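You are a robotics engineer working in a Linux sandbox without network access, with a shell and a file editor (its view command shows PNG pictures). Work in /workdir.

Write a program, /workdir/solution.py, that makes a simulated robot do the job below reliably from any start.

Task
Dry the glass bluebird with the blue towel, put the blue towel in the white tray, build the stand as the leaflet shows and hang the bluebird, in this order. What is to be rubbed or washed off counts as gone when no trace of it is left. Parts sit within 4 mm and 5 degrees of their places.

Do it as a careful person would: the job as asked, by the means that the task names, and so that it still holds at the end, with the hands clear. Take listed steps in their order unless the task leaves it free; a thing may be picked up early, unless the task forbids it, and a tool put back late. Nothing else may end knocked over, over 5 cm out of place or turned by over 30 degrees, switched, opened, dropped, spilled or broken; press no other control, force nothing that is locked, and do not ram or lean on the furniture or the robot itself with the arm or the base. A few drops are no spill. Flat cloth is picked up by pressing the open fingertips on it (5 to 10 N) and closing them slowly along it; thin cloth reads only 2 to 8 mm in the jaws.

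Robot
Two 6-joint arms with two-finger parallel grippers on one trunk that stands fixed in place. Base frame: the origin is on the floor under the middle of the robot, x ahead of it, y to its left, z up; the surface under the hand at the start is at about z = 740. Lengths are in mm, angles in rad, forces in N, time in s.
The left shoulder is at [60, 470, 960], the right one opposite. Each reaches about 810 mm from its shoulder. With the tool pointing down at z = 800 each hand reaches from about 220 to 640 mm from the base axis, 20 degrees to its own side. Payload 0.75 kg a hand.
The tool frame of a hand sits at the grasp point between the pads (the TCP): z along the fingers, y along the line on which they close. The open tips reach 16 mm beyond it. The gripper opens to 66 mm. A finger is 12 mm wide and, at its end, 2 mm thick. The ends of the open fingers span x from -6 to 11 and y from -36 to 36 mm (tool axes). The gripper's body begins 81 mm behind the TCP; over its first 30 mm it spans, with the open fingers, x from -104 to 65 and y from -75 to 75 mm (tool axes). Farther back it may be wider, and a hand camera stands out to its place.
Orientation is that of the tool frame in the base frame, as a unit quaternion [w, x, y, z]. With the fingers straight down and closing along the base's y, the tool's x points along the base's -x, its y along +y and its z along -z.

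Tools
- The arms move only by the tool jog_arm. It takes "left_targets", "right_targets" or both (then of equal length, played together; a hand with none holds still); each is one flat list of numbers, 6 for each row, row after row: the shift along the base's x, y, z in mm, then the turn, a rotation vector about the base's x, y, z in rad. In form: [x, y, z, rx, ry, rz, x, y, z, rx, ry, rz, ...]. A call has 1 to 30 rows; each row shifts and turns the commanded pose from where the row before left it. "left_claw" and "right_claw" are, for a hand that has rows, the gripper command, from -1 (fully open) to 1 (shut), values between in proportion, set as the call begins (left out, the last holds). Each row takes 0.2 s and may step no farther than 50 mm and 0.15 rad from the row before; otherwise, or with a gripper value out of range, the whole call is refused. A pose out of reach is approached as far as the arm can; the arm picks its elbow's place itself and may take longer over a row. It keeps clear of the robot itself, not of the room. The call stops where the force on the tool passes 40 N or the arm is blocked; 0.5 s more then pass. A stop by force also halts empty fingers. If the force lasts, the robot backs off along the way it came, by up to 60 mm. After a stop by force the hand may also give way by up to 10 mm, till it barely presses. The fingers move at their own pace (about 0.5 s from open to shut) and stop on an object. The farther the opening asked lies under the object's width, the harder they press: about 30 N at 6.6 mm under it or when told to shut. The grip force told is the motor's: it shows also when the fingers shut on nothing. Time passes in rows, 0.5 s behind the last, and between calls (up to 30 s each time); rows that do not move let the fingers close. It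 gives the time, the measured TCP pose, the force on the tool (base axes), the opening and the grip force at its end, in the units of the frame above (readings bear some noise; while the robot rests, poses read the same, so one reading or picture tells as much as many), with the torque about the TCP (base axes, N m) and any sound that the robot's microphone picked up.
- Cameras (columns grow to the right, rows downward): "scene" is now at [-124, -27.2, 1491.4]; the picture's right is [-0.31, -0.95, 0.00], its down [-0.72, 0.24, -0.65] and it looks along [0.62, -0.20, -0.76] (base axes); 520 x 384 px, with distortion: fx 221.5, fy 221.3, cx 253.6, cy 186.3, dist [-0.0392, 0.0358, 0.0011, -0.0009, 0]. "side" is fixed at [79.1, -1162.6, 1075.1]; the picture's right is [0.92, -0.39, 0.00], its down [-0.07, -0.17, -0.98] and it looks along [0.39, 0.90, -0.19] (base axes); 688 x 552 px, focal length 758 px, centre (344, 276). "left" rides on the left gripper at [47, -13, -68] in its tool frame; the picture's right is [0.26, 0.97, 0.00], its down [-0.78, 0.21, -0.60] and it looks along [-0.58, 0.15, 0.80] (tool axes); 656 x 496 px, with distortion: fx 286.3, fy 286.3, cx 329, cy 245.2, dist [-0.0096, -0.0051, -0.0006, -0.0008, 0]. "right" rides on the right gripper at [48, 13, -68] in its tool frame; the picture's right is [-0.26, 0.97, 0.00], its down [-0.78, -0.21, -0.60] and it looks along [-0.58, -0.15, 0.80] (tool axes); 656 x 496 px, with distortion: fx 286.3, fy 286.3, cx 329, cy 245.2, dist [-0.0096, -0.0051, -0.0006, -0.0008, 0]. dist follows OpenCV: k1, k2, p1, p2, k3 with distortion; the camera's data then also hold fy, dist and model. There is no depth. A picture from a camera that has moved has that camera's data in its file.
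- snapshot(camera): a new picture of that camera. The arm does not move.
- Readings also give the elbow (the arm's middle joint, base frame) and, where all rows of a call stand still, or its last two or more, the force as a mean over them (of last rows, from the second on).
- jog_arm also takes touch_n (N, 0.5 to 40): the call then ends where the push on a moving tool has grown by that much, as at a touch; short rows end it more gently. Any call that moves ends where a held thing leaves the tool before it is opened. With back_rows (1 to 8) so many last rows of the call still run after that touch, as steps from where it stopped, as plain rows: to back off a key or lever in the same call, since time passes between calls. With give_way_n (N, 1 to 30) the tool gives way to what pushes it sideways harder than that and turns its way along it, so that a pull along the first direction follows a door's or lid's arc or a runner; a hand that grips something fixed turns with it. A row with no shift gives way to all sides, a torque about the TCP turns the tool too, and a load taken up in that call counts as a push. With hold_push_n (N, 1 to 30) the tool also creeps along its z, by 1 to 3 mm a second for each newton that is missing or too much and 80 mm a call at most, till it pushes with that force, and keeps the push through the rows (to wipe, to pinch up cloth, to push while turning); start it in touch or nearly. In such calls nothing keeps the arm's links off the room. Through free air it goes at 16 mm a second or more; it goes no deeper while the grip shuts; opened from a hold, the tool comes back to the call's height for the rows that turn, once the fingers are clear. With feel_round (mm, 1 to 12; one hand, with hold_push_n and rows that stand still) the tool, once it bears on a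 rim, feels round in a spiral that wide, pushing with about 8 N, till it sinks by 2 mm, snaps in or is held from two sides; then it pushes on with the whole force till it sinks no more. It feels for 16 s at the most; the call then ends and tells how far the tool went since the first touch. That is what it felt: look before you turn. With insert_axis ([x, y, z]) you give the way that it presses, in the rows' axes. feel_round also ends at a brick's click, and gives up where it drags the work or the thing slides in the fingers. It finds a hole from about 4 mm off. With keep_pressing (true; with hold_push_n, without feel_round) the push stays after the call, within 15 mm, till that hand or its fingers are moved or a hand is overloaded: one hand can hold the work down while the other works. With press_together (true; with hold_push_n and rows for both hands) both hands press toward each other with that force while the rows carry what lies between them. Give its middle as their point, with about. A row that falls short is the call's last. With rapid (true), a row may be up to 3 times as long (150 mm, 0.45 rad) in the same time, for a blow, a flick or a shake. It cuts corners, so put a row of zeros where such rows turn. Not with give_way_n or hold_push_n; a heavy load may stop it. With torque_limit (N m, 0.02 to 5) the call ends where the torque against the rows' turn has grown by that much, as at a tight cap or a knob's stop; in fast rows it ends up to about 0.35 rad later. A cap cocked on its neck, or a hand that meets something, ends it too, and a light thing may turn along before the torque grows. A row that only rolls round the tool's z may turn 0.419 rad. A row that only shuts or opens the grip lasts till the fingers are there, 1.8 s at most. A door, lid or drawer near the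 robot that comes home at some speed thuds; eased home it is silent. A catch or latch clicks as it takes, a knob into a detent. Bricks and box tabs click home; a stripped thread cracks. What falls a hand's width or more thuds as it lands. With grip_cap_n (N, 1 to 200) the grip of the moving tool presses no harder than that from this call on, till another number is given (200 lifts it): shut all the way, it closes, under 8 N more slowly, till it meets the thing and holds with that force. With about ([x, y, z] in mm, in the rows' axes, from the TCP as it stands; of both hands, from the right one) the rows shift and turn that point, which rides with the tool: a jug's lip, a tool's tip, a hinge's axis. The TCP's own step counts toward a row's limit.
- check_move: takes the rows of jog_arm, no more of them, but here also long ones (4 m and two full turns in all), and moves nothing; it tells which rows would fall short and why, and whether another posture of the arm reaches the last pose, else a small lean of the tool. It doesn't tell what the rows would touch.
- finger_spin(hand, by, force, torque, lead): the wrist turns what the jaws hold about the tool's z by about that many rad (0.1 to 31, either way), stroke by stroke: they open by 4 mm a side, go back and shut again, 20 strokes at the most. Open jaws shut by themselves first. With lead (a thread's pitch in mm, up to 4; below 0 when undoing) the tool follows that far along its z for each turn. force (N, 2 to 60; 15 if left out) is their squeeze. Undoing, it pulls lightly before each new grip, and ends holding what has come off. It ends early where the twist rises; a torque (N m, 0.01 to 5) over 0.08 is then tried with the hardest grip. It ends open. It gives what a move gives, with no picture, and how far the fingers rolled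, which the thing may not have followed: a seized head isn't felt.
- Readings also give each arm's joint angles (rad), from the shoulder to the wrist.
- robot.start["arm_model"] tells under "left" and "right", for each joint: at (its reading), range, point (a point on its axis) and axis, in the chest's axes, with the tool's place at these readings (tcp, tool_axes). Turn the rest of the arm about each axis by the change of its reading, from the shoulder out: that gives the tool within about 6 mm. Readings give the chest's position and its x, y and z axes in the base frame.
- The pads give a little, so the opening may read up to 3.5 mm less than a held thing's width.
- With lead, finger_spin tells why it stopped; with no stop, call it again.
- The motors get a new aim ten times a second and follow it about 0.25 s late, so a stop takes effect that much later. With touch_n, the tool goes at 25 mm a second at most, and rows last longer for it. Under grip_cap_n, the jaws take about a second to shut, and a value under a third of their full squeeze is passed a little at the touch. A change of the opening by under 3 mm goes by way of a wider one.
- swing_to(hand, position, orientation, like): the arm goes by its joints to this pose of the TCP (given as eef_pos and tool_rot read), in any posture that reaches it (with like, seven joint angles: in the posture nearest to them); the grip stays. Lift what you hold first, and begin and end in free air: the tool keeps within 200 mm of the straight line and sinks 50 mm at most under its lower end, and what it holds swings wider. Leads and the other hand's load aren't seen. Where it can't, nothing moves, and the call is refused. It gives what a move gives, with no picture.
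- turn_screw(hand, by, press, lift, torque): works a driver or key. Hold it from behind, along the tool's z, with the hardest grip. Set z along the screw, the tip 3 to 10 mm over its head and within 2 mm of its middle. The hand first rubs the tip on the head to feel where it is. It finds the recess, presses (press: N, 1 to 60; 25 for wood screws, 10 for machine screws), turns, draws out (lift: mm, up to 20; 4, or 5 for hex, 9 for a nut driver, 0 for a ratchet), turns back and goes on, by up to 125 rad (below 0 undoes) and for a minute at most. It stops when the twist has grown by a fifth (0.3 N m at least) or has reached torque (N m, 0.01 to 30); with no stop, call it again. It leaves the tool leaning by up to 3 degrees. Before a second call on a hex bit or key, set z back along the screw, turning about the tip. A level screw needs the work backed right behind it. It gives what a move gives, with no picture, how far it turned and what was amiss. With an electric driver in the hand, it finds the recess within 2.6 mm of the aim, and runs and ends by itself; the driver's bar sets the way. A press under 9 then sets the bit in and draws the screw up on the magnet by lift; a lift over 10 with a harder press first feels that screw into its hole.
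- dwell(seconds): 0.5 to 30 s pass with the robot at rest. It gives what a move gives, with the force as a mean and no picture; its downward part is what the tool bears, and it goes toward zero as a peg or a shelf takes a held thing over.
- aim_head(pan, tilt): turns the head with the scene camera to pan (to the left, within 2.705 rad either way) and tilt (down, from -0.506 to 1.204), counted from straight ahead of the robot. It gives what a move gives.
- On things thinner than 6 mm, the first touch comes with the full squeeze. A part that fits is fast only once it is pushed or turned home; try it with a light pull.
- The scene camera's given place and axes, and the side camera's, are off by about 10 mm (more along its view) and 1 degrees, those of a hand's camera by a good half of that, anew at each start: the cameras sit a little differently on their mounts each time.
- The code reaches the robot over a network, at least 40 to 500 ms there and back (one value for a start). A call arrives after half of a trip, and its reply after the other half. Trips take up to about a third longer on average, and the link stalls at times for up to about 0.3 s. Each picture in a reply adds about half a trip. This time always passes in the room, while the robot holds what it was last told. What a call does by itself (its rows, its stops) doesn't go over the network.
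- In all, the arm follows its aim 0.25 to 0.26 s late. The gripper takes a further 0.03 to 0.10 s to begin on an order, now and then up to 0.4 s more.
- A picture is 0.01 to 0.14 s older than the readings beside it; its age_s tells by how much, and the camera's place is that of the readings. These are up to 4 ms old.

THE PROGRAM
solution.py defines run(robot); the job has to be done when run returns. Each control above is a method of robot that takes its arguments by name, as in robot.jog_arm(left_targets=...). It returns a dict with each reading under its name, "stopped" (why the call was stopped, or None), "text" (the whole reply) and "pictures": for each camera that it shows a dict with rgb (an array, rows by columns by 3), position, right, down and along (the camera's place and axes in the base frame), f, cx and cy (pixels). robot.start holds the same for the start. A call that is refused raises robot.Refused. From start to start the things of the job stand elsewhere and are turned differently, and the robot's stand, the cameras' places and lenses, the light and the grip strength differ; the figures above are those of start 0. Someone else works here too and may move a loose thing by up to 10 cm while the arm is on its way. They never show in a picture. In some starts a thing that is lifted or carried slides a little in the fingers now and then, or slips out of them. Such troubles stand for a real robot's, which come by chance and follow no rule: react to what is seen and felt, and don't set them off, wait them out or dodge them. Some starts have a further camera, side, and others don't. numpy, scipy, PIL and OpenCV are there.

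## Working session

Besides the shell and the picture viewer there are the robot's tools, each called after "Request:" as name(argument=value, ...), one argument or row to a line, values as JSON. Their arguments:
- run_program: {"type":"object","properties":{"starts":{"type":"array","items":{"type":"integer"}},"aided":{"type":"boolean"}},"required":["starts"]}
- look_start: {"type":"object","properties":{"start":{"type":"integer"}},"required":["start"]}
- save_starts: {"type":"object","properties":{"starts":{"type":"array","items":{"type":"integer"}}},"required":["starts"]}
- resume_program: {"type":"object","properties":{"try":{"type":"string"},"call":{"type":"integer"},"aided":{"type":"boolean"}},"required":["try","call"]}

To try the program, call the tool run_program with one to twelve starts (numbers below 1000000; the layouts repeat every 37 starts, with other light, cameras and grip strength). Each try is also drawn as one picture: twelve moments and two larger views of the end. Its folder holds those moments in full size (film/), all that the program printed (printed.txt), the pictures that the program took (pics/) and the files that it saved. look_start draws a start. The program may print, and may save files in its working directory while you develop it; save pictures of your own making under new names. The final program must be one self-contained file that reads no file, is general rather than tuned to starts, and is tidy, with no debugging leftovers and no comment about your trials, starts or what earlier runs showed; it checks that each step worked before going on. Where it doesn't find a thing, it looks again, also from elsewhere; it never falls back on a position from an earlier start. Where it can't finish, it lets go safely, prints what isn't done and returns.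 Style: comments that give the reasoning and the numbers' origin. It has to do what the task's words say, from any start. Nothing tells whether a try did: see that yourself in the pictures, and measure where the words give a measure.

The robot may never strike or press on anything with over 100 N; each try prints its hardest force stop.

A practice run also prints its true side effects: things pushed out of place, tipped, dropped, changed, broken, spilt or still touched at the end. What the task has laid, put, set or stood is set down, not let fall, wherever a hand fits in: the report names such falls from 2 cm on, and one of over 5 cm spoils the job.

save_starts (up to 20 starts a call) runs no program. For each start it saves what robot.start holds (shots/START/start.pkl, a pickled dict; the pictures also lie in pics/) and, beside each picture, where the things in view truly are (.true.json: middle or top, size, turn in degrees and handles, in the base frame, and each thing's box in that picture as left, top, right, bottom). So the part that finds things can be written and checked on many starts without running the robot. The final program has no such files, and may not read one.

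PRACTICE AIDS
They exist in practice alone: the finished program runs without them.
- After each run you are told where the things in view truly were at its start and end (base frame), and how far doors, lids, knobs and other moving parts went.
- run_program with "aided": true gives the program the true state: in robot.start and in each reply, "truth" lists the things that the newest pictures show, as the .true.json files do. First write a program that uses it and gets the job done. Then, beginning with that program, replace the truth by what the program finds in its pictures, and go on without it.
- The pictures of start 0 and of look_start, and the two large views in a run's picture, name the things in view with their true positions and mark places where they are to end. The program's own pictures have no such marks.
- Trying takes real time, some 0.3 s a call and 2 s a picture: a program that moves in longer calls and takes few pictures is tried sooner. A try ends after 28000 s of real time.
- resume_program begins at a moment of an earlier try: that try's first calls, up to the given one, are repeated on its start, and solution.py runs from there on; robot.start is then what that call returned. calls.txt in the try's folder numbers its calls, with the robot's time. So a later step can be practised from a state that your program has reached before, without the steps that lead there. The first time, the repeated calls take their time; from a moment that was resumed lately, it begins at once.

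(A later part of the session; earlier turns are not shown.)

```bash
cd /workdir && sed -n 258,330p src/g_rig.py; cat src/f_arm.py
```

```text
        return TABLE + 70 - min(box.entry(above, 0 * above - EZ).min() for box in self.obstacles((name, *RODS)))

    def spot_hook(self, views):
        """Brass lumps in the views are looked at from near by, till one proves to be the hook. Three
        quarters of its outline may fit a wrong pose, so a poor fit counts only after many views."""
        sights, tried = self.sights(views, "hook"), [np.zeros(3)]
        for _ in range(3):
            cube, value = find_cube(sights, self.rng, lambda p: on_table(p) & (np.linalg.norm(p[..., None, :] - tried, axis=-1).min(-1) > 40))
            if value < 0.6:
                break
            tried.append(cube)
            close = []
            for distance, rise, share in ((150, 1, 1), (120, 1, 0.8), (120, 0.7, 0.78), (120, 0.6, 0.74), (120, 1, 0.66)):
                close += self.overview(patch(cube, 25, 25), distance, close, 3.0, rise)
                near = self.sights(close, "hook")
                better, value = find_cube(near, self.rng, lambda p: np.linalg.norm(p - tried[-1], axis=-1) < 45)
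                if value < 0.6:
                    break
                cube = better
                if len(close) > 1:
                    T, misfit = find_hook(near, cube, self.rng)
                    if misfit < 2.2 and self.adopt(close, "hook", [(T, loose(10, 0.15), 0)], share):
                        return True
        return False

    def find(self, views, name):
        if name == "towel":
            return self.spot_towel(views)
        if name == "hook":
            return (name in self.things() and self.trusted(self.edge_fit(views, name, 4), 0.78)) or self.spot_hook(views)
        return self.spot(views, name)

    def match_all(self, view, name):
        """Matches what the thing stands on or hangs from, from the bottom up, then the thing itself."""
        parent = self.belief.parent[name]
        if parent in KINDS:
            self.match_all(view, parent)
        return self.match(view, name)

    def seated(self, name):
        """Whether a thing that sits in another is seen there, in up to three views from the side."""
        points, views = at(self.belief[name], kind_of(name).corners[::3]), []
        for _ in range(3):
            views += self.overview(points, 200, views, 2.0, 0.35, -self.belief["base"][:3, 1] * (name == "bird"))
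            if views and self.match_all(views[-1], name):
                return True
        return False

    def locate(self, name):
        """Looks for a thing at its last place, then in a seat that it may have dropped into, then
        about that place, then all over the table."""
        places = [(patch(vec(x, y, TABLE), 130, 180), 380) for zones in ZONES.values() for x, y in zones]
        if name in self.belief.value:
            last = self.belief[name]
            if self.belief.parent[name]:
                if self.seated(name):
                    return
                self.locate("base")         # someone may have moved the whole stand
                if self.seated(name):
                    return
                self.lose(name)
            else:
                for T, spread, parent in (seats[name] for seats in (STORED, SEATS) if name in seats and name in self.lost):
                    if norm(at(self.belief[parent], T[:3, 3]) - last[:3, 3]) < 200:
                        self.belief.put(name, T, spread, parent)
                        self.lost.discard(name)
                        if self.seated(name):
                            return
                        self.lose(name)
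            corners = at(last, kind_of(name).corners)
            centre, half = corners.mean(0), np.ptp(corners, axis=0) / 2
            below = vec(*centre[:2], TABLE)
            places.sort(key=lambda place: norm(place[0].mean(0) - below))

# ----------------------------------------------------------------------------------------------
# The arms. All poses given to an Arm are true ones; it turns them into commands.
# ----------------------------------------------------------------------------------------------
# A joint stays put until its command leads by the edge of a friction band: LAG_WIDTH to either
# side of a middle that gravity shifts by LAG_SAG for each 300 mm of the joint's lever. Both were
# measured in slow steps to and fro; they differ by a third from one start to another.
LAG_WIDTH = vec(0.002, 0.011, 0.006, 0.002, 0.003, 0.002)
LAG_SAG = vec(0, 0.011, 0.005, 0.012, 0.004, 0)
LAG_LOCAL = vec(0.0015, 0.004, 0.003, 0.003, 0.003, 0.002)      # what that leaves open at one posture
STIFFNESS = vec(150, 220, 300, 45, 100, 20)                     # N m for each radian of lead, from pressing on the table
SEEN_STEP = vec(0.0011, 0.0011, 0.0013, 0.003, 0.002, 0.004)    # a smaller change is lost in the encoders' steps


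def arm_jacobian(side, q):
    T = forward(side, q + 1e-4 * np.vstack([np.zeros(6), np.eye(6)]))[0]
    return np.c_[T[1:, :3, 3] - T[0, :3, 3], turn_of(T[1:, :3, :3] @ T[0, :3, :3].T)].T / 1e-4


class Lag:
    """A Kalman filter on how far the commands lead the joints. Its state: the error of the tracked
    command (the robot never tells it), then for each joint the sag, the width and both edges' rest."""

    def __init__(self, side):
        self.side = side
        self.x = np.r_[np.zeros(6), LAG_SAG, LAG_WIDTH, np.zeros(12)]
        self.P = np.diag(np.r_[np.zeros(6), 0.3 * LAG_SAG, 0.3 * LAG_WIDTH, LAG_LOCAL, LAG_LOCAL] ** 2)

    def lose_command(self, creep):
        self.P[:6], self.P[:, :6] = 0, 0
        self.P[:6, :6] = np.diag((loose(6.0, 0.012) + creep * np.r_[EZ, 0, 0, 0]) ** 2)

    def rows(self, q, push):
        J = arm_jacobian(self.side, q)
        frame = np.eye(6)
        frame[3:, 3:] = forward(self.side, q)[0][:3, :3]
        return np.hstack([-np.linalg.solve(J, frame)] + [np.diag(d) for d in (J[2] / 300, push, (1 + push) / 2, (1 - push) / 2)])

    def lead(self, q, push):
        return self.rows(q, push) @ self.x

    def learn(self, q, push, lead, which, way):
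        """Takes in the leads of the joints that slid; returns the tracked command's correction."""
        keep = np.exp(-0.02 - way / 0.4)
        self.x[18:] *= keep
        self.P[18:] *= keep
        self.P[:, 18:] *= keep
        self.P[18:, 18:] += np.diag(np.tile(LAG_LOCAL, 2) ** 2) * (1 - keep ** 2)
        H = self.rows(q, push)[which]
        noise = (0.5 * SEEN_STEP + min(way, 0.3) * 0.008)[which]        # a fast joint coasts into its band
        gain = self.P @ H.T @ np.linalg.inv(H @ self.P @ H.T + np.diag(noise ** 2))
        self.x += gain @ np.clip(lead[which] - H @ self.x, -0.06, 0.06)
        self.P -= gain @ H @ self.P
        error, self.x[:6] = self.x[:6].copy(), 0
        return error


class Arm:
    def __init__(self, rig, side):
        self.rig, self.side, self.belief = rig, side, rig.belief
        self.held, self.least_gap, self.setbacks, self.grey = None, 0.0, 0, None
        self.way_on, self.way_back = [], []         # tool poses that it is about to pass, and that lead out of touch
        self.lens = View(rig.last["pictures"][side])
        self.told_mount = inv(self.reading()) @ self.lens.told
        self.lag = Lag(side)
        self.belief.put(side, ARM_ERROR, ARM_SPREAD)
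        self.belief.put(side + " slack", np.zeros(6), SLACK_SPREAD)
        self.belief.put(side + " camera", self.told_mount, MOUNT_SPREAD, side)
        self.belief.move_arm(side, inverse(side, self.reading()))
        self.guess_command()

    def guess_command(self, creep=0.0):
        """After the robot has set the command itself, about creep under where the arm rests."""
        q, self.push = self.belief.joints[self.side], np.zeros(6)
        self.command = shifted(forward(self.side, q + self.lag.lead(q, self.push))[0], -creep * EZ)
        self.lag.lose_command(creep)

    def value(self, name):
        return self.rig.last[self.side + "_" + name]

    def reading(self):
        w, x, y, z = self.value("tool_rot")
        return pose(self.value("eef_pos"), Rotation.from_quat([x, y, z, w]).as_matrix())

    @property
    def tool(self):
        return self.belief[self.side]

    @property
    def opening(self):
        return max(float(self.value("finger_gap")), 0.0)

    def read_joints(self, T):
        """The joint readings at which the tool truly stands at T (any array of poses)."""
        want = inverse(self.side, T)
        q = want - self.belief.value[self.side][:6]
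        for _ in range(3):
            q = q + np.nan_to_num(want - inverse(self.side, self.belief.tool_at(self.side, q)))
        return q

    @property
    def other(self):
        return self.rig.right if self.side == "left" else self.rig.left

    @property
    def posture(self):
        return inverse(self.side, self.tool)

    def balls(self, q, opening=None, load=True):
        T, elbow, wrist = forward(self.side, q)
        own = [finger_balls(self.opening if opening is None else opening), palm_balls(self.side)]
        if load and self.held:
            own.append(moved_balls(self.belief.value[self.held], kind_of(self.held).balls))
        return np.concatenate([moved_balls(T, part) for part in own] + [link_balls(self.side, elbow, wrist)], -2)

    def room(self, q, ignore=(), opening=None, load=True):
        """The least gap to anything, the other arm included, for any array of true postures."""
        mine = self.balls(np.nan_to_num(q), opening, load)
        least = clearance(mine, self.rig.obstacles(ignore))
        if "other arm" not in ignore:
            theirs = self.other.balls(inverse(self.other.side, np.array([self.other.tool, *self.other.way_on]))).reshape(-1, 4)
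            theirs = theirs[np.isfinite(theirs).all(1)]
            flat_ = mine.reshape(-1, 4)
            square = (flat_[:, :3] ** 2).sum(1)[:, None] + (theirs[:, :3] ** 2).sum(1) - 2 * flat_[:, :3] @ theirs[:, :3].T
            gaps = (np.sqrt(np.maximum(square, 0)) - theirs[:, 3]).min(1) - flat_[:, 3]
            least = np.minimum(least, gaps.reshape(mine.shape[:-1]).min(-1) - 8)
        return least

    def strain(self, T, opening, ignore=(), slack=0.0):
        """A cost for each of an array of tool poses: it grows toward the joints' limits and toward
        things near the fingers or the arm, and is infinite where the empty hand cannot be."""
        q = inverse(self.side, T)
        bend, palm = joint_room(q) + 0.02 * slack, palm_balls(self.side)
        cost, ok = np.full(bend.shape, np.inf), bend > 0.03
        ok &= (T[..., 2, :3] @ palm[:, :3].T + T[..., 2, 3:] - palm[:, 3]).min(-1) > TABLE
        if ok.any():
            cases, again = np.unique(np.round(np.c_[q[ok], np.broadcast_to(opening, ok.shape)[ok]], 4), axis=0, return_inverse=True)
            balls, n = self.balls(cases[:, :6], cases[:, 6], load=False), 2 * len(FINGER_BALLS)
            boxes = self.rig.obstacles(ignore)
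            fingers, rest = (clearance(part, boxes)[again.ravel()] + slack for part in (balls[:, :n], balls[:, n:]))
            cost[ok] = np.where((fingers > 0) & (rest > 3), 0.25 / (bend[ok] + 0.1) + 1 / (np.abs(fingers) + 0.7) + 8 / (np.abs(rest) + 3), np.inf)
        return cost

    def worst_strain(self, stages, opening, ignore=(), slack=0.0):
        """The largest strain over several such arrays."""
        cost = self.strain(stages[0], opening, ignore, slack)
        for T in stages[1:]:
            ok = np.isfinite(cost)
            cost[ok] = np.maximum(cost[ok], self.strain(T[ok], np.broadcast_to(opening, ok.shape)[ok], ignore, slack))
        return cost

    def send(self, commands, **options):
        """Plays commanded poses. It is a trouble if the arm is stopped or loses what it holds."""
        for k in range(0, len(commands), 30):
            rows = []
            for T in commands[k:k + 30]:
                rows += [float(x) for x in gap_between(self.command, T)]
                self.command = T
            try:
                reply = self.rig.call("jog_arm", **{self.side + "_targets": rows}, **options)
                stopped = reply["stopped"] or ("out of reach" if "out of reach" in reply["text"] else None)
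            except self.rig.robot.Refused as refusal:
                stopped = str(refusal)
            if stopped:
                self.guess_command()
            elif "feel_round" in options:       # its push stays on: 8 N take 10 to 40 mm of these soft arms
                self.guess_command(20.0)
            self.rig.check_grips()
            if stopped and "feel_round" not in options:
                raise Trouble("the %s arm was stopped: %s" % (self.side, stopped))

    def play(self, commands):
        """Sends commands for the joints, in rows as short as the robot asks."""
        rows, last = [], self.command
        for T in forward(self.side, np.array(commands))[0]:
            d = gap_between(last, T)
            n = int(max(norm(d[:3]) / 49, norm(d[3:]) / 0.148)) + 1
            rows += [nudged(last, d * (k + 1) / n) for k in range(n)]
            last = T
        self.send(rows)

    def rest(self):
        """Takes the commands to the middle of the friction bands, where the arm presses on nothing
        and the jolt of the jaws does not set it sliding."""
        q, self.push = self.belief.joints[self.side], np.zeros(6)
        self.play([q + self.lag.lead(q, self.push)])

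    def press(self, force):
        """Bears straight down with that many newtons. A command that is merely lower would also push
        sideways, hard enough to shift the base."""
        q = self.belief.joints[self.side]
        down = -force * arm_jacobian(self.side, q)[2] / 1000 / STIFFNESS
        self.push = np.sign(down) * (np.abs(down) > SEEN_STEP)
        self.play([q + self.lag.lead(q, self.push) + share * down for share in (0.4, 0.6, 0.8, 1, 1, 1)])

    def follow(self, poses):
        """Moves through true poses, one to a row. Each joint's command leads by what friction will
        hold back, and a first row takes that up where a joint turns round."""
        before = self.belief.joints[self.side]
        q = np.vstack([before, self.read_joints(np.array(poses))])
        if not np.isfinite(q).all():
            raise Trouble("a pose is out of the %s arm's reach" % self.side)
        commands, anchor, moved = [], before.copy(), np.zeros(6)
        for k in range(1, len(q)):
            ahead = q[min(k + 1, len(q) - 1)] - anchor
            moves = np.abs(ahead) > SEEN_STEP
            push = np.where(moves, np.sign(ahead), self.push if k > 1 else 0)
            anchor = np.where(moves, q[k], anchor)
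            if k == 1 and np.any(push * (push - self.push)):
                commands.append(q[0] + self.lag.lead(q[0], push))
            moved = np.where(push == self.push, moved, 0) + q[k] - q[k - 1]
            self.push = push
            commands.append(q[k] + self.lag.lead(q[k], push))
        self.play(commands + commands[-1:])
        if not self.rig.touching:
            now = self.belief.joints[self.side]
            short = (q[-1] - now) * self.push
            told = (moved * self.push - short > 0.5 * SEEN_STEP) | (short > SEEN_STEP)
            error = self.lag.learn(now, self.push, commands[-1] - now, told & (self.push != 0), norm(q[-1] - before))
            self.command = pose(self.command[:3, 3] + error[:3], self.command[:3, :3] @ turn(error[3:]))

    def line(self, *poses, speed=40.0):
        """In straight lines through the poses, at about that many mm a second."""
        rows = []
        for start, end in zip((self.tool, *poses), poses):
            d = gap_between(start, end)
            n = int(max(norm(d[:3]), 150 * norm(d[3:])) / (0.2 * speed)) + 1
            rows += [nudged(start, d * (k + 1) / n) for k in range(n)]
        self.follow(rows)

    def miss(self, T, point=(0, 0, 0)):
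        """How far a point of the tool frame is from where it would be at T."""
        return norm(at(self.tool, point) - at(T, point))

    def settle(self, T, tolerance=0.8, point=(0, 0, 0)):
        for _ in range(3):
            self.line(T, speed=25)
            if self.miss(T, point) < tolerance:
                break

    def travel(self, T, margin=20.0, speed=180.0):
        """To T through free air; tells whether there was a way."""
        start, goal = self.posture, inverse(self.side, T)
        if joint_room(goal) < -0.05:
            return False
        ends = np.array([start, goal])
        tight, places = self.room(ends) - 1.5, forward(self.side, ends)[0][:, :3, 3]
        if tight[1] < -1.5:
            return False

        def free(q):        # the margin may be less near an end that has less room itself
            far = np.linalg.norm(forward(self.side, q)[0][:, None, :3, 3] - places, axis=-1)
            return self.room(q) > np.minimum(margin, (tight + 0.15 * far).min(1))

        path = find_path(start, goal, free, self.rig.rng)
        if path is None:
            return False
        dense = forward(self.side, np.vstack([np.linspace(a, b, int(norm(b - a) / 0.01) + 2)[1:] for a, b in zip(path, path[1:])]))[0]
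        steps = np.maximum(np.linalg.norm(np.diff(dense[:, :3, 3], axis=0), axis=1),
                           300 * np.linalg.norm(np.diff(dense[:, :3, :3], axis=0), axis=(1, 2)) / np.sqrt(2))
        way = np.r_[0, np.cumsum(steps)]
        n = int(way[-1] / (0.2 * speed)) + 3
        share = np.arange(1, n + 1) / n
        share -= np.sin(2 * np.pi * share) / (2 * np.pi) * min(1.0, 3.0 / n + 0.15)    # ease in and out
        self.way_back, self.way_on = [], []
        self.follow(dense[np.minimum(np.searchsorted(way, share * way[-1] - 1e-6), len(dense) - 1)])
        return True

    def jaws(self, opening, **options):
        self.send([self.command], **{self.side + "_claw": float(np.clip(1 - opening / 33.0, -1, 1))}, **options)

    def look(self):
        view = View(self.rig.robot.snapshot(camera=self.side)["pictures"][self.side])
        self.belief.move_arm(self.side, inverse(self.side, view.told @ inv(self.told_mount)))
        view.name, view.camera = self.side + " camera", self.belief[self.side + " camera"]
        view.hidden = finger_mask(view, self.belief.value[view.name], self.opening)
        view.arms = self.other.balls(self.other.posture, load=False)
        if self.grey is None:       # the first look is at the table, and the exposure never changes
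            self.grey = view.table_colour()
        view.balance(self.grey)
        return view
```

```bash
cd /workdir && cat src/d_things.py src/d_things_search.py
```

```text
# ----------------------------------------------------------------------------------------------
# How the things can be held. A grasp is the tool's pose in the thing's frame.
# ----------------------------------------------------------------------------------------------
PAD_X = 3.5         # the middle of the pads, along the tool's x


def degrees(*a):
    return np.radians(np.arange(*a))


def leaning(tilt, toward, down=-EZ):
    return np.cos(tilt) * down + np.sin(tilt) * toward


class Grasps:
    """Each entry: the point between the pads, the line on which they close, the way the fingers
    point, how far the tips reach past that point, the thing's width there, and a cost. That gives
    two holds. poses are all the ways for the open hand to stand, and hold tells what each leads to.
    With slants it may stand askew, which reaches farther; the pads then square the thing up as they
    close. It opens by play more than the width, or where room is short by only TIGHT, and always
    comes along the thing's faces. give is by how much the hold may be shallower than it should.
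    The open fingers must clear the boxes in spare, and slant_cost weighs standing askew."""

    def __init__(self, entries, slants=(), play=16.0, give=0.0, spare=(), slant_cost=1.5):
        point, closing, way, depth, width, cost = (np.repeat(column, 2, axis=0) for column in zip(*entries))
        closing = unit(closing) * np.resize((1, -1), len(cost))[:, None]
        lean, twist, room = np.array([(*slant, room) for slant in ((0, 0), *slants) for room in (play, TIGHT)[:1 + (give > 0)]]).T
        R = np.stack([np.cross(closing, way), closing, way], -1)[:, None] @ about(0, lean) @ about(2, twist)
        poses = pose(point[:, None] - PAD_X * R[..., 0] - (16 - depth)[:, None, None] * R[..., 2], R)
        self.holds, self.widths, self.hold_costs, self.play, self.give = poses[:, 0], width, cost, play, give
        self.poses, self.hold = poses.reshape(-1, 4, 4), np.repeat(np.arange(len(cost)), len(room))
        self.ways, self.slants = way[self.hold], np.tile(np.hypot(lean, twist), len(cost))
        self.costs = (cost[:, None] + 1.5 * (room < play)).ravel() + slant_cost * (1 + 2 * self.slants) * (self.slants > 0)
        self.openings = (width[:, None] + room + 14 * (np.abs(lean) + np.abs(twist))).ravel()      # 14 mm: about a pad's diagonal
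        self.opening = width.max() + play
        if spare:
            self.costs[clearance(moved_balls(self.poses, finger_balls(self.openings)), spare) < 0.7] = np.inf

    def over(self, place, floor):
        """The tool poses for a thing at place, each raised as far as it must and may be to keep the
        fingertips 0.8 mm over the floor, and these rises."""
        T = place @ self.poses
        up = np.c_[T[:, 2, 0], -np.abs(T[:, 2, 1]), T[:, 2, 2]]         # for the lower finger
        lowest = T[:, 2, 3] + up[:, 1] * self.openings / 2 + (up @ FINGER_BALLS[:, :3].T - FINGER_BALLS[:, 3]).min(1)
        rise = np.clip(floor + 0.8 - lowest, 0, self.give)
        return shifted(T, rise[:, None] * EZ), rise


HOOK_SOLIDS = [Box((-6.7, -6.7, 0), (6.7, 6.7, CUBE)), Box((-3, -3, -PEG), (3, 3, 0)),
               Box((-1.1, -20, 5.1), (1.1, -6.7, 7.3)), Box((-1.5, -43, 0), (1.5, -20, 7.5))]
TIGHT = 6.0
SLANTS = [np.radians((lean, twist)) for lean in (-26, -13, 0, 13, 26) for twist in (-24, -12, 0, 12, 24) if lean or twist]


def rod_grasps():
    """A little above the middle. The shallow ones are for a rod that lies on the table; held far from
    its middle, that swings down between the pads."""
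    deep = [(110, tilt, 10, 0) for tilt in degrees(45, 106, 15)]
    shallow = [(z, tilt, 3.5 - 5.5 * abs(np.cos(tilt)), 1.5 + ((z - 100) / 22) ** 2) for z in (35, 70, 100, 130, 165) for tilt in degrees(30, 151, 20)]
    return Grasps([(z * EZ, heading(a + np.pi / 2), leaning(tilt, heading(a)), depth, 9.5, 0.4 * abs(tilt - 1.3) + cost)
                   for a in degrees(0, 360, 15) for z, tilt, depth, cost in deep + shallow], np.radians([(0, -20), (0, 20)]), give=1.5)


def bar_grasps():
    return Grasps([(vec(x, 0, 0), np.cross(down, EX), leaning(tilt, EX, down), 4.5 - 1.5 * abs(tilt), 15.6, 0.5 * abs(tilt) + abs(x) / 60 + abs(down[1]))
                   for tilt in degrees(-60, 61, 12) for x in (-80, -40, 0, 40, 80) for down in (EZ, -EZ, EY, -EY)], SLANTS, give=5.0)


def hook_grasps():
    """By the cube's two free sides; else by its front and back, with the tips stopping 2.3 to 3.6 mm
    short of the wire's axis so as to get 5 mm of the cube; else, only to move it, by the peg. It is so
    light that a fingertip easily flips it, above all one that stands askew."""
    sides = [(vec(0, 0, 8), EX, leaning(tilt, EY), 4, 13.6, 0.3 * abs(tilt)) for tilt in degrees(-180, 180, 8)]
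    front = [(WIRE[0] * EZ, EY, leaning(tilt, EX), -np.clip(extent - 5, 2.3, 3.6), 13.6, 1.5 + 0.25 * (10 - extent))
             for tilt in degrees(-180, 180, 8) for extent in [abs(6.7 * np.sin(tilt)) + abs(1.05 + 7.25 * np.cos(tilt))]]
    peg = [(vec(0, 0, -11), closing, leaning(tilt, np.cross(closing, EZ), EZ), 3, 5.8, 1.5) for closing in (EX, EY) for tilt in degrees(-96, 97, 8)]
    return Grasps(sides + front + peg, SLANTS, 14.0, 3.0, HOOK_SOLIDS, 4.5)


def bird_grasps():
    """By its rim, from either face, between two points that face each other. Best is across the tail's
    root, with one pad in the notch behind it and one on the belly; the others are for a bird that has
    fallen. The lower corner of a leaning fingertip is aimed at the points, 1 mm over what the bird lies on."""
    pairs = [((-7, -30), (36.5, -30), 0), ((-29, 27), (-29, -3.5), 3), ((-8.5, -35), (34.5, -57), 4), ((-11.5, 35), (14, 41), 4),
             ((-38, 30), (-45, 3), 4), ((-25, -67), (3, -70), 4)]
    entries = []
    for (a, b, cost), down, tilt in itertools.product(pairs, (-EZ, EZ), degrees(-50, 51, 10)):
        a, b = vec(*a, 2.5), vec(*b, 2.5)
        along = np.cross(EZ, unit(b - a))
        entries.append(((a + b) / 2 + 5.2 * np.sin(tilt) * along, b - a, leaning(tilt, along, down),
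                        (1.5 - 4 * abs(np.sin(tilt))) / np.cos(tilt), norm(b - a), cost + abs(tilt) + 6 * tilt ** 2))
    return Grasps(entries, play=10.0, give=0.8)


def base_grasps():
    """The slab is too wide for the jaws, so the base is held by a socket; the tips stay 2.5 mm off the slab."""
    return Grasps([(vec(x, 0, 29), heading(a + np.pi / 2), leaning(tilt, heading(a)), (6 - 5 * np.sin(tilt)) / np.cos(tilt), 2 * SOCKET_RADIUS, 0.5 * tilt)
                   for x in (-SOCKET_X, SOCKET_X) for a in degrees(0, 360, 15) for tilt in degrees(0, 46, 15)])


def towel_grasps():
    """In its middle, with the lower corner of the fingertips 4 mm over what it lies on."""
    return Grasps([(vec(0, 0, 4 + 5 * np.sin(tilt)), heading(a + np.pi / 2), leaning(tilt, heading(a)), 0, 2, 1.5 * tilt + 0.2 * abs(np.sin(a)))
                   for a in degrees(0, 360, 15) for tilt in degrees(0, 41, 10)], play=64.0)


# ----------------------------------------------------------------------------------------------
# What the things look like from afar: groups of points that should show a colour class, or not
# ----------------------------------------------------------------------------------------------
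def grid(xs, ys, z):
    return np.array([(x, y, z) for x in xs for y in ys], float)


def border(x0, x1, y0, y1, z, step):
    corners = np.array([(x0, y0, z), (x1, y0, z), (x1, y1, z), (x0, y1, z)], float)
    return np.vstack([spaced(a, b, step) for a, b in zip(corners, np.roll(corners, -1, 0))])


def ring(centre, radius, n):
    return np.array([centre + radius * heading(a) for a in np.arange(n) * 2 * np.pi / n])


def pane_middles(contrast):
    return np.array([0.35 * corners[k] + 0.65 * corners.mean(0) for c, corners in PANES if c is contrast for k in (0, len(corners) // 2)])


def on_sheet(points):
    return at(SHEET_FRAME, points[:, [0, 2, 1]])


SHEET_FRAME = pose(R=about(0, -np.arctan2(LEAFLET_TOP[1], LEAFLET_TOP[2])))
LOOKS = {
    "base": [("warm", grid(range(-28, 29, 14), (-35, -27), SLAB_TOP)), ("dark", border(-92, 92, -17, 38, SLAB_TOP, 22)),
             ("warm", np.vstack([ring(vec(x, 0, SOCKET_TOP), 7, 6) for x in (-SOCKET_X, SOCKET_X)])),
             ("not dark", border(-116, 116, -61, 61, 10, 24))],
    "upright": [("brass", spaced(vec(0, 0, 0), vec(0, 0, ROD_LENGTH), 10)),
                ("not brass", np.vstack([spaced(vec(0, y, 0), vec(0, y, ROD_LENGTH), 30) for y in (-13, 13)]))],
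    "holder": [("warm", border(-13, 120, -9, 9, 30, 16)), ("not warm", border(-38, 145, -36, 36, 18, 20)),
               *[("warm", spaced(vec(x, 0, 60), vec(x, 0, 180), 15)) for x in HOLDER_HOLES]],
    "bar": [("warm", border(-86, 86, -4, 4, 4, 12)), ("not warm", border(-103, 103, -21, 21, 0, 14))],
    "cube": [("brass", np.vstack([np.zeros(3), ring(0, 4.5, 6)])), ("not brass", ring(0, 19, 14))],
    "bird": [("navy", pane_middles(BLUE)), ("warm", pane_middles(WARM)), ("not dark", pane_middles(BRIGHT)),
             ("not navy", border(-62, 56, -90, 78, BIRD_FACE, 24))],
    "tray": [("white", grid(range(-75, 76, 25), range(-60, 61, 24), 5)), ("not white", border(-108, 108, -96, 96, 12, 22))],
    "leaflet": [("dark", on_sheet(grid(range(70, 181, 22), (50, 92), 0))), ("dark", on_sheet(spaced(vec(-68, 54, 0), vec(10, 34, 0), 12))),
                ("white", on_sheet(border(-195, 195, 14, 285, 0, 25))), ("white", on_sheet(grid((-98, 34), range(20, 121, 20), 0))),
                ("not white", np.vstack([grid(range(-200, 201, 40), (-18,), 0), grid((-232, 232), range(-5, 36, 10), 0)]))],
}


class Kind:
    """rests: the ways it may lie on the table. same: the turns that leave it the same. twins: the
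    poses that only look so from afar. covers: the solids whose colours might be taken for another thing's."""

    def __init__(self, edges=(), solids=(), grasps=None, rests=(np.eye(4),), same=(np.eye(3),), twins=(), covers=slice(None)):
        self.edges, self.solids, self.grasps, self.rests, self.twins = edges, solids, grasps, np.array(rests), (np.eye(4), *twins)
        self.same, self.covers = pose(R=np.array(same)), solids[covers]
        self.balls = np.vstack([np.zeros((0, 4))] + [box.balls() for box in solids])
        self.corners = np.vstack([np.zeros((0, 3))] + [at(box.frame, box.half * list(itertools.product((-1, 1), repeat=3))) for box in solids])


# The hook lies as an arch on its peg and wire (leaning by 32 degrees), on a side, on its back or on its head.
HOOK_RESTS = [pose((0, 0, 16.8), about(0, 0.56)), pose((0, 0, 6.9), about(1, np.pi / 2)), pose((0, 0, 6.9), about(1, -np.pi / 2)),
              pose((0, 0, 6.9), about(0, -np.pi / 2)), pose((0, 0, CUBE), about(0, np.pi))]
FACE_DOWN = pose(RING, about(1, np.pi)) @ pose(-RING)       # the bird turned over about its ring
KINDS = {
    "base": Kind(BASE, [Box((-100, -45, 0), (100, 45, SLAB_TOP)), Box((-36, -41, 19), (36, -21, 21))]
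                 + [Box((x - 9.7, -9.7, SLAB_TOP), (x + 9.7, 9.7, SOCKET_TOP)) for x in (-SOCKET_X, SOCKET_X)], base_grasps(), covers=slice(1, None)),
    "upright": Kind(ROD, [Box((-4.5, -4.5, z), (4.5, 4.5, z + ROD_LENGTH / 2)) for z in (0, ROD_LENGTH / 2)], rod_grasps(),
                    [pose((-ROD_LENGTH / 2, 0, 4.7), about(1, np.pi / 2))], about(2, degrees(0, 360, 15)), [pose((0, 0, ROD_LENGTH), about(0, np.pi))]),
    "holder": Kind(HOLDER, [Box((-19, -16, 0), (126, 16, HOLDER_TOP))]),
    "bar": Kind(BAR, [Box((x, -8, -8), (x + 90, 8, 8)) for x in (-90, 0)], bar_grasps(),
                [pose((0, 0, BAR_HALF), about(0, a)) for a in (0, 0, 0, np.pi / 2)],
                [about(2, a) @ about(0, b) for a in (0, np.pi) for b in (0, np.pi)], [pose(R=about(0, np.pi / 2))]),
    "hook": Kind(HOOK, HOOK_SOLIDS, hook_grasps(), HOOK_RESTS),
    "bird": Kind(BIRD, [Box((-53, -12, 0), (47, 36, 5)), Box((-8, 36, 0), (22, 66, 5)), Box((-7, 66, 1), (6, 82, 4)),
                        Box((-3, -46, 0), (33, -12, 5)), Box((-25, -82, 0), (33, -46, 5))], bird_grasps(), [np.eye(4), FACE_DOWN]),
    "block": Kind(BLOCK, [Box((-39, -70, 0), (39, 56, BLOCK_TOP))]),
    "tray": Kind(TRAY, [Box((-96, -83, 0), (96, 83, 4))] + [Box((x - 5, -83, 0), (x + 5, 83, 24)) for x in (-91, 91)]
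                 + [Box((-96, y - 5, 0), (96, y + 5, 24)) for y in (-78, 78)], twins=[pose(R=about(2, np.pi / 2))], covers=slice(0)),
    "towel": Kind((), [Box((-75, -85, 0), (75, 85, 20))], towel_grasps(), covers=slice(0)),
    "leaflet": Kind(LEAFLET, [Box((-LEAFLET_HALF, -3, 0), (LEAFLET_HALF, 60, norm(LEAFLET_TOP)), SHEET_FRAME)]),
}
KINDS.update({"finger%+d" % s: Kind(FINGERS[s]) for s in (-1, 1)})


# The parts' places in the base's frame, in the leaflet's order. An upright sinks 30 mm into its
# socket, the bar rests on the uprights' shoulders and the hook points to the name plate's side.
RODS = ("first upright", "second upright")
SEAT = 4.0
BAR_HEIGHT = SEAT + ROD_SHOULDER + BAR_HALF
PARTS = {RODS[0]: pose((-SOCKET_X, 0, SEAT)), RODS[1]: pose((SOCKET_X, 0, SEAT)), "bar": pose((0, 0, BAR_HEIGHT)),
         "hook": pose((0, 0, BAR_HEIGHT + BAR_HALF))}
RING_DROP = 4.9     # the ring is 12 mm wide inside and the wire 2.2 mm thick
# How things sit in one another: the pose, its spread (from the play in the joint) and the parent.
SEATS = {**{rod: (PARTS[rod], vec(0.2, 0.2, 0.2, 0.012, 0.012, 0.001), "base") for rod in RODS},
         "bar": (PARTS["bar"], vec(2, 2, 0.7, 0.02, 0.005, 0.02), "base"),
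         "hook": (pose((0, 0, BAR_HALF)), vec(0.3, 0.3, 0.5, 0.03, 0.03, 0.05), "bar"),
         "bird": (pose(WIRE[2] - RING_DROP * EZ, about(0, np.pi / 2)) @ pose(-RING), spread_about(vec(1.5, 1.5, 1, 0.08, 0.08, 0.2), -RING[1] * EZ), "hook")}
STORED = {rod: (pose((x, 0, HOLDER_FLOOR)), vec(0.7, 0.7, 0.3, 0.012, 0.012, 0.001), "holder") for rod, x in zip(RODS, HOLDER_HOLES[::-1])}


def kind_of(name):
    return KINDS[name.split()[-1]]


# ----------------------------------------------------------------------------------------------
# Searching pictures for a thing, with no guess of where it is
# ----------------------------------------------------------------------------------------------
def on_table(p):
    """The part of the table that the arms can work on."""
    return (p[..., 0] > 190) & (p[..., 0] < 900) & (p[..., 1] > -850) & (p[..., 1] < 560)


def climb(poses, score, steps, rng, keep=60):
    """Random hill climbing from the best of the poses; steps gives each round's spread."""
    values = score(poses)
    for spread in steps:
        best = np.argsort(-values)[:keep]
        poses, values, keep = poses[best], values[best], max(8, int(0.8 * keep))
        d = rng.normal(size=(600 // len(best), len(best), 6)) * spread
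        tried = pose(poses[:, :3, 3] + d[..., :3], about(2, d[..., 5]) @ about(1, d[..., 4]) @ about(0, d[..., 3]) @ poses[:, :3, :3])
        tried = np.concatenate([poses[None], tried])
        values = score(tried.reshape(-1, 4, 4)).reshape(len(tried), -1)
        poses, values = tried[values.argmax(0), np.arange(len(best))], values.max(0)
    return poses[values.argmax()], float(values.max())


class Sight:
    """A view together with the depth at which known things and the other arm cover it."""

    def __init__(self, view, boxes):
        self.view, self.eye = view, view.camera[:3, 3]
        rays = view.ray(np.mgrid[1.5:view.width:4, 1.5:view.height:4].T)
        depth = np.min([np.full(rays.shape[:2], 1e4)] + [box.entry(self.eye, rays, 3.0) for box in boxes], 0)
        for *centre, radius in view.arms:
            along = rays @ (centre - self.eye)
            depth[(along > 0) & (norm(centre - self.eye) ** 2 - along ** 2 < radius ** 2)] = 0
        self.depth = np.where(view.hidden, 0, cv2.resize(depth, (view.width, view.height), interpolation=cv2.INTER_NEAREST))
        self.depth[[0, -1]] = self.depth[:, [0, -1]] = 0

    def read(self, points, image, behind=20.0):
        """The image at the points, and whether these are in sight. What is known hides a point
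        unless it lies more than behind past it, for there the colour is that thing's own."""
        u, v = np.moveaxis(np.clip(self.view.pixel(points) + 0.5, 0, (self.view.width - 1, self.view.height - 1)).astype(int), -1, 0)
        return image[v, u], self.depth[v, u] > np.linalg.norm(points - self.eye, axis=-1) + behind

    def trust(self, points):
        """Flat and far views mislead: things overlap in them, and an error of the camera weighs more."""
        line = self.eye - points
        far = np.linalg.norm(line, axis=-1)
        return ramp(line[..., 2] / far, 0.25, 0.7) * ramp(far, 900, 350)

    def off_brass(self):
        """How many pixels each pixel lies outside (below 0: inside) the brass, glints filled in."""
        brass = ndimage.binary_fill_holes(cv2.GaussianBlur(self.view.colours["brass"], (0, 0), 0.7) > 0.42)
        return np.where(brass, 0.5 - ndimage.distance_transform_edt(brass), ndimage.distance_transform_edt(~brass) - 0.5)

    def hook_misfit(self, cube, rng):
        """A function of hook poses: by how many mm, on average, the hook sticks out of the brass
        and the brass about the cube out of the hook."""
        scale = (cube - self.eye) @ self.view.camera[:3, 2] / self.view.focal[0]
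        pixels = np.argwhere((self.off_brass < 0) & (self.depth > norm(cube - self.eye) + 30))[:, ::-1]
        pixels = pixels[np.linalg.norm(pixels - self.view.pixel(cube), axis=1) * scale < 55]
        pixels = rng.permutation(pixels)[:70].astype(np.float32)

        def misfit(poses):
            centres = at(poses, HOOK_BALLS[:, :3])
            off, seen = self.read(centres, self.off_brass, 0)
            out = np.where(seen, np.clip(off * scale + 0.8 * HOOK_BALLS[:, 3], 0, 8), 1.5).mean(1)
            if not len(pixels):
                return out + 8
            apart = np.linalg.norm(self.view.pixel(centres).astype(np.float32)[:, None] - pixels[:, None], axis=-1)
            return out + np.clip((apart * scale - HOOK_BALLS[:, 3]).min(-1), 0, 6).mean(1)
        return misfit


def colour_at(sights, colour, points, trusts, unseen=0.45):
    """How far the points show a colour class, as a mean over the views that see them."""
    total, weight = 0.03 * unseen, 0.03
    for sight, trust in zip(sights, trusts):
        values, seen = sight.read(points, sight.view.colours[colour.split()[-1]])
        total, weight = total + trust * seen * (1 - values if colour.startswith("not") else values), weight + trust * seen
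    return total / weight


def likeness(sights, looks, poses):
    """From 0 to 1; a geometric mean, so that each group of points must agree."""
    trusts = [sight.trust(at(poses, looks[0][1].mean(0)[None]) * (1, 1, 0) + TABLE * EZ) for sight in sights]
    return np.exp(np.mean([np.log(0.03 + colour_at(sights, colour, at(poses, points), trusts).mean(-1)) for colour, points in looks], 0)) - 0.03


def search(sights, looks, rests, rng, allowed=on_table):
    """The likeliest pose and its likeness. Each guess puts a point of the first group on a pixel
    of its colour."""
    (colour, points), guesses = looks[0], []
    for sight in sights:
        pixels, n = np.argwhere((sight.view.colours[colour] > 0.5) & (sight.depth > 0))[:, ::-1], 1000 + 4000 // len(sights)
        spots = sight.view.on_level(pixels, TABLE + at(rests[0], points)[:, 2].mean())
        # Far pixels cover more of the table, so they are drawn more often.
        chance = sight.trust(spots) * allowed(spots) * sight.read(spots, sight.depth, 0)[1] * ((spots - sight.eye) ** 2).sum(1)
        if chance.any():
            guess = pose(R=about(2, rng.uniform(-np.pi, np.pi, n))) @ rests[rng.integers(len(rests), size=n)]
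            offsets = at(guess, points)[np.arange(n), rng.integers(len(points), size=n)]
            spots = sight.view.on_level(rng.choice(pixels, n, p=chance / chance.sum()), TABLE + offsets[:, 2:])
            guesses.append(shifted(guess, spots - offsets))
    if not guesses:
        return None, 0.0
    size = np.linalg.norm(points - points.mean(0), axis=1).max() + 40
    middle = pose(np.vstack([p for _, p in looks]).mean(0))       # turn about the middle
    best, value = climb(np.vstack(guesses) @ middle, lambda T: likeness(sights, looks, T @ inv(middle)) * allowed(T[:, :3, 3]),
                        [s * size / 120 * vec(1, 1, 0, 0, 0, 1.3 / size) for s in (14, 12, 10, 8, 6, 5, 4, 3, 2, 1.5)], rng)
    return best @ inv(middle), value


def find_cube(sights, rng, allowed):
    """The middle of the hook's cube, which may lie on the table or lean on something, and its likeness."""
    T, value = search(sights, LOOKS["cube"], pose(np.outer((15, 7, 11, 19, 23, 28, 34), EZ)), rng, allowed)
    return (None if T is None else T[:3, 3]), value


# About the middle of its cube.
HOOK_MIDDLE = pose((0, 0, CUBE / 2))
HOOK_BALLS = np.vstack([[(0, 0, CUBE / 2, 7)], [(x, y, CUBE / 2 + z, 3.5) for x in (-3.6, 3.6) for y in (-3.6, 3.6) for z in (-4, 4)],
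                        balls_along((0, 0, -3), (0, 0, -16.5), 3.0), *[balls_along(a, b, 1.2, 4.5)[1:] for a, b in zip(WIRE, WIRE[1:])]])
HOOK_BALLS[:, 2] -= CUBE / 2


def find_hook(sights, cube, rng):
    """The pose in which the hook best explains the brass in close views, and its misfit. It may
    lie, stand or lean in any way, so all turns are tried."""
    misfits = [sight.hook_misfit(cube, rng) for sight in sights]

    def score(poses):
        sunk = np.clip(TABLE - 1.5 - (at(poses, HOOK_BALLS[:, :3])[..., 2] - HOOK_BALLS[:, 3]).min(1), 0, None)
        return -sum(misfit(poses) for misfit in misfits) / len(misfits) - 0.1 * sunk

    best, value = climb(pose(cube + 1.5 * rng.normal(size=(3000, 3)), Rotation.random(3000, rng).as_matrix()), score,
                        [s * vec(1, 1, 1, 0.08, 0.08, 0.08) for s in (3, 2.5, 2.5, 2, 2, 1.5, 1.5, 1, 1, 0.7, 0.7, 0.5, 0.4, 0.3)], rng)
    return best @ inv(HOOK_MIDDLE), -value


def find_towel(sights, step=4):
    """Points all over the largest light blue patch. One that runs out of sight has no known middle
    and does not count."""
    cells = np.mgrid[190:900:step, -700:560:step, TABLE + 10:TABLE + 11].T[0]
    trusts = [sight.trust(cells) for sight in sights]
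    blue, open_ = (colour_at(sights, "blue", cells, trusts, unseen) for unseen in (0, 1))
    labels, count = ndimage.label(ndimage.binary_opening(ndimage.binary_closing(blue > 0.4, iterations=2), iterations=2))
    if not count:
        return None
    cloth = labels == 1 + np.argmax(np.bincount(labels.ravel())[1:])
    rim = ndimage.binary_dilation(cloth, iterations=3) & ~cloth
    if cloth.sum() * step ** 2 < 60 * 80 or np.mean((open_ - blue)[rim] > 0.5) > 0.3:
        return None
    return cells[cloth]


def bare_up_to(sights, x, y, step=5):
    """The y down to which the table is seen to be bare, from x outward and from y to the right."""
    cells = np.mgrid[x:680:step, y:y - 300:-step, TABLE:TABLE + 1].T[0]
    covered = colour_at(sights, "bare", cells, [sight.trust(cells) for sight in sights], 0) < 0.4
    return y - step * np.sum(np.cumsum(covered.sum(1) * step > 15) == 0)


def glints(view, T, step=0.4):
    """For each pane of the bird at T its brightest small spot, in units of the table's brightness;
    NaN where the pane is out of sight. Dry glass is even, while each bead of water glints."""
    plane = np.mgrid[-60:55:step, -90:75:step, BIRD_FACE:BIRD_FACE + 1].T[0]
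    pixels = view.pixel(at(T, plane))
    face = cv2.GaussianBlur(view.sample(pixels), (0, 0), 0.3 / step)
    spots = cv2.morphologyEx(face, cv2.MORPH_TOPHAT, cv2.getStructuringElement(cv2.MORPH_ELLIPSE, (9, 9))).mean(-1)
    peaks, seen, out = spots == ndimage.maximum_filter(spots, 5), view.sees(pixels, 8), []
    for _, corners in PANES:
        pane = cv2.fillPoly(np.zeros(spots.shape, np.uint8), [np.round((corners[:, :2] - plane[0, 0, :2]) / step).astype(np.int32)], 1)
        inner = cv2.distanceTransform(pane, cv2.DIST_L2, 5) * step > 2.0        # clear of the bright lead
        out.append((spots * peaks)[inner & seen].max() if seen[inner].mean() > 0.8 else np.nan)
    return np.array(out)
```

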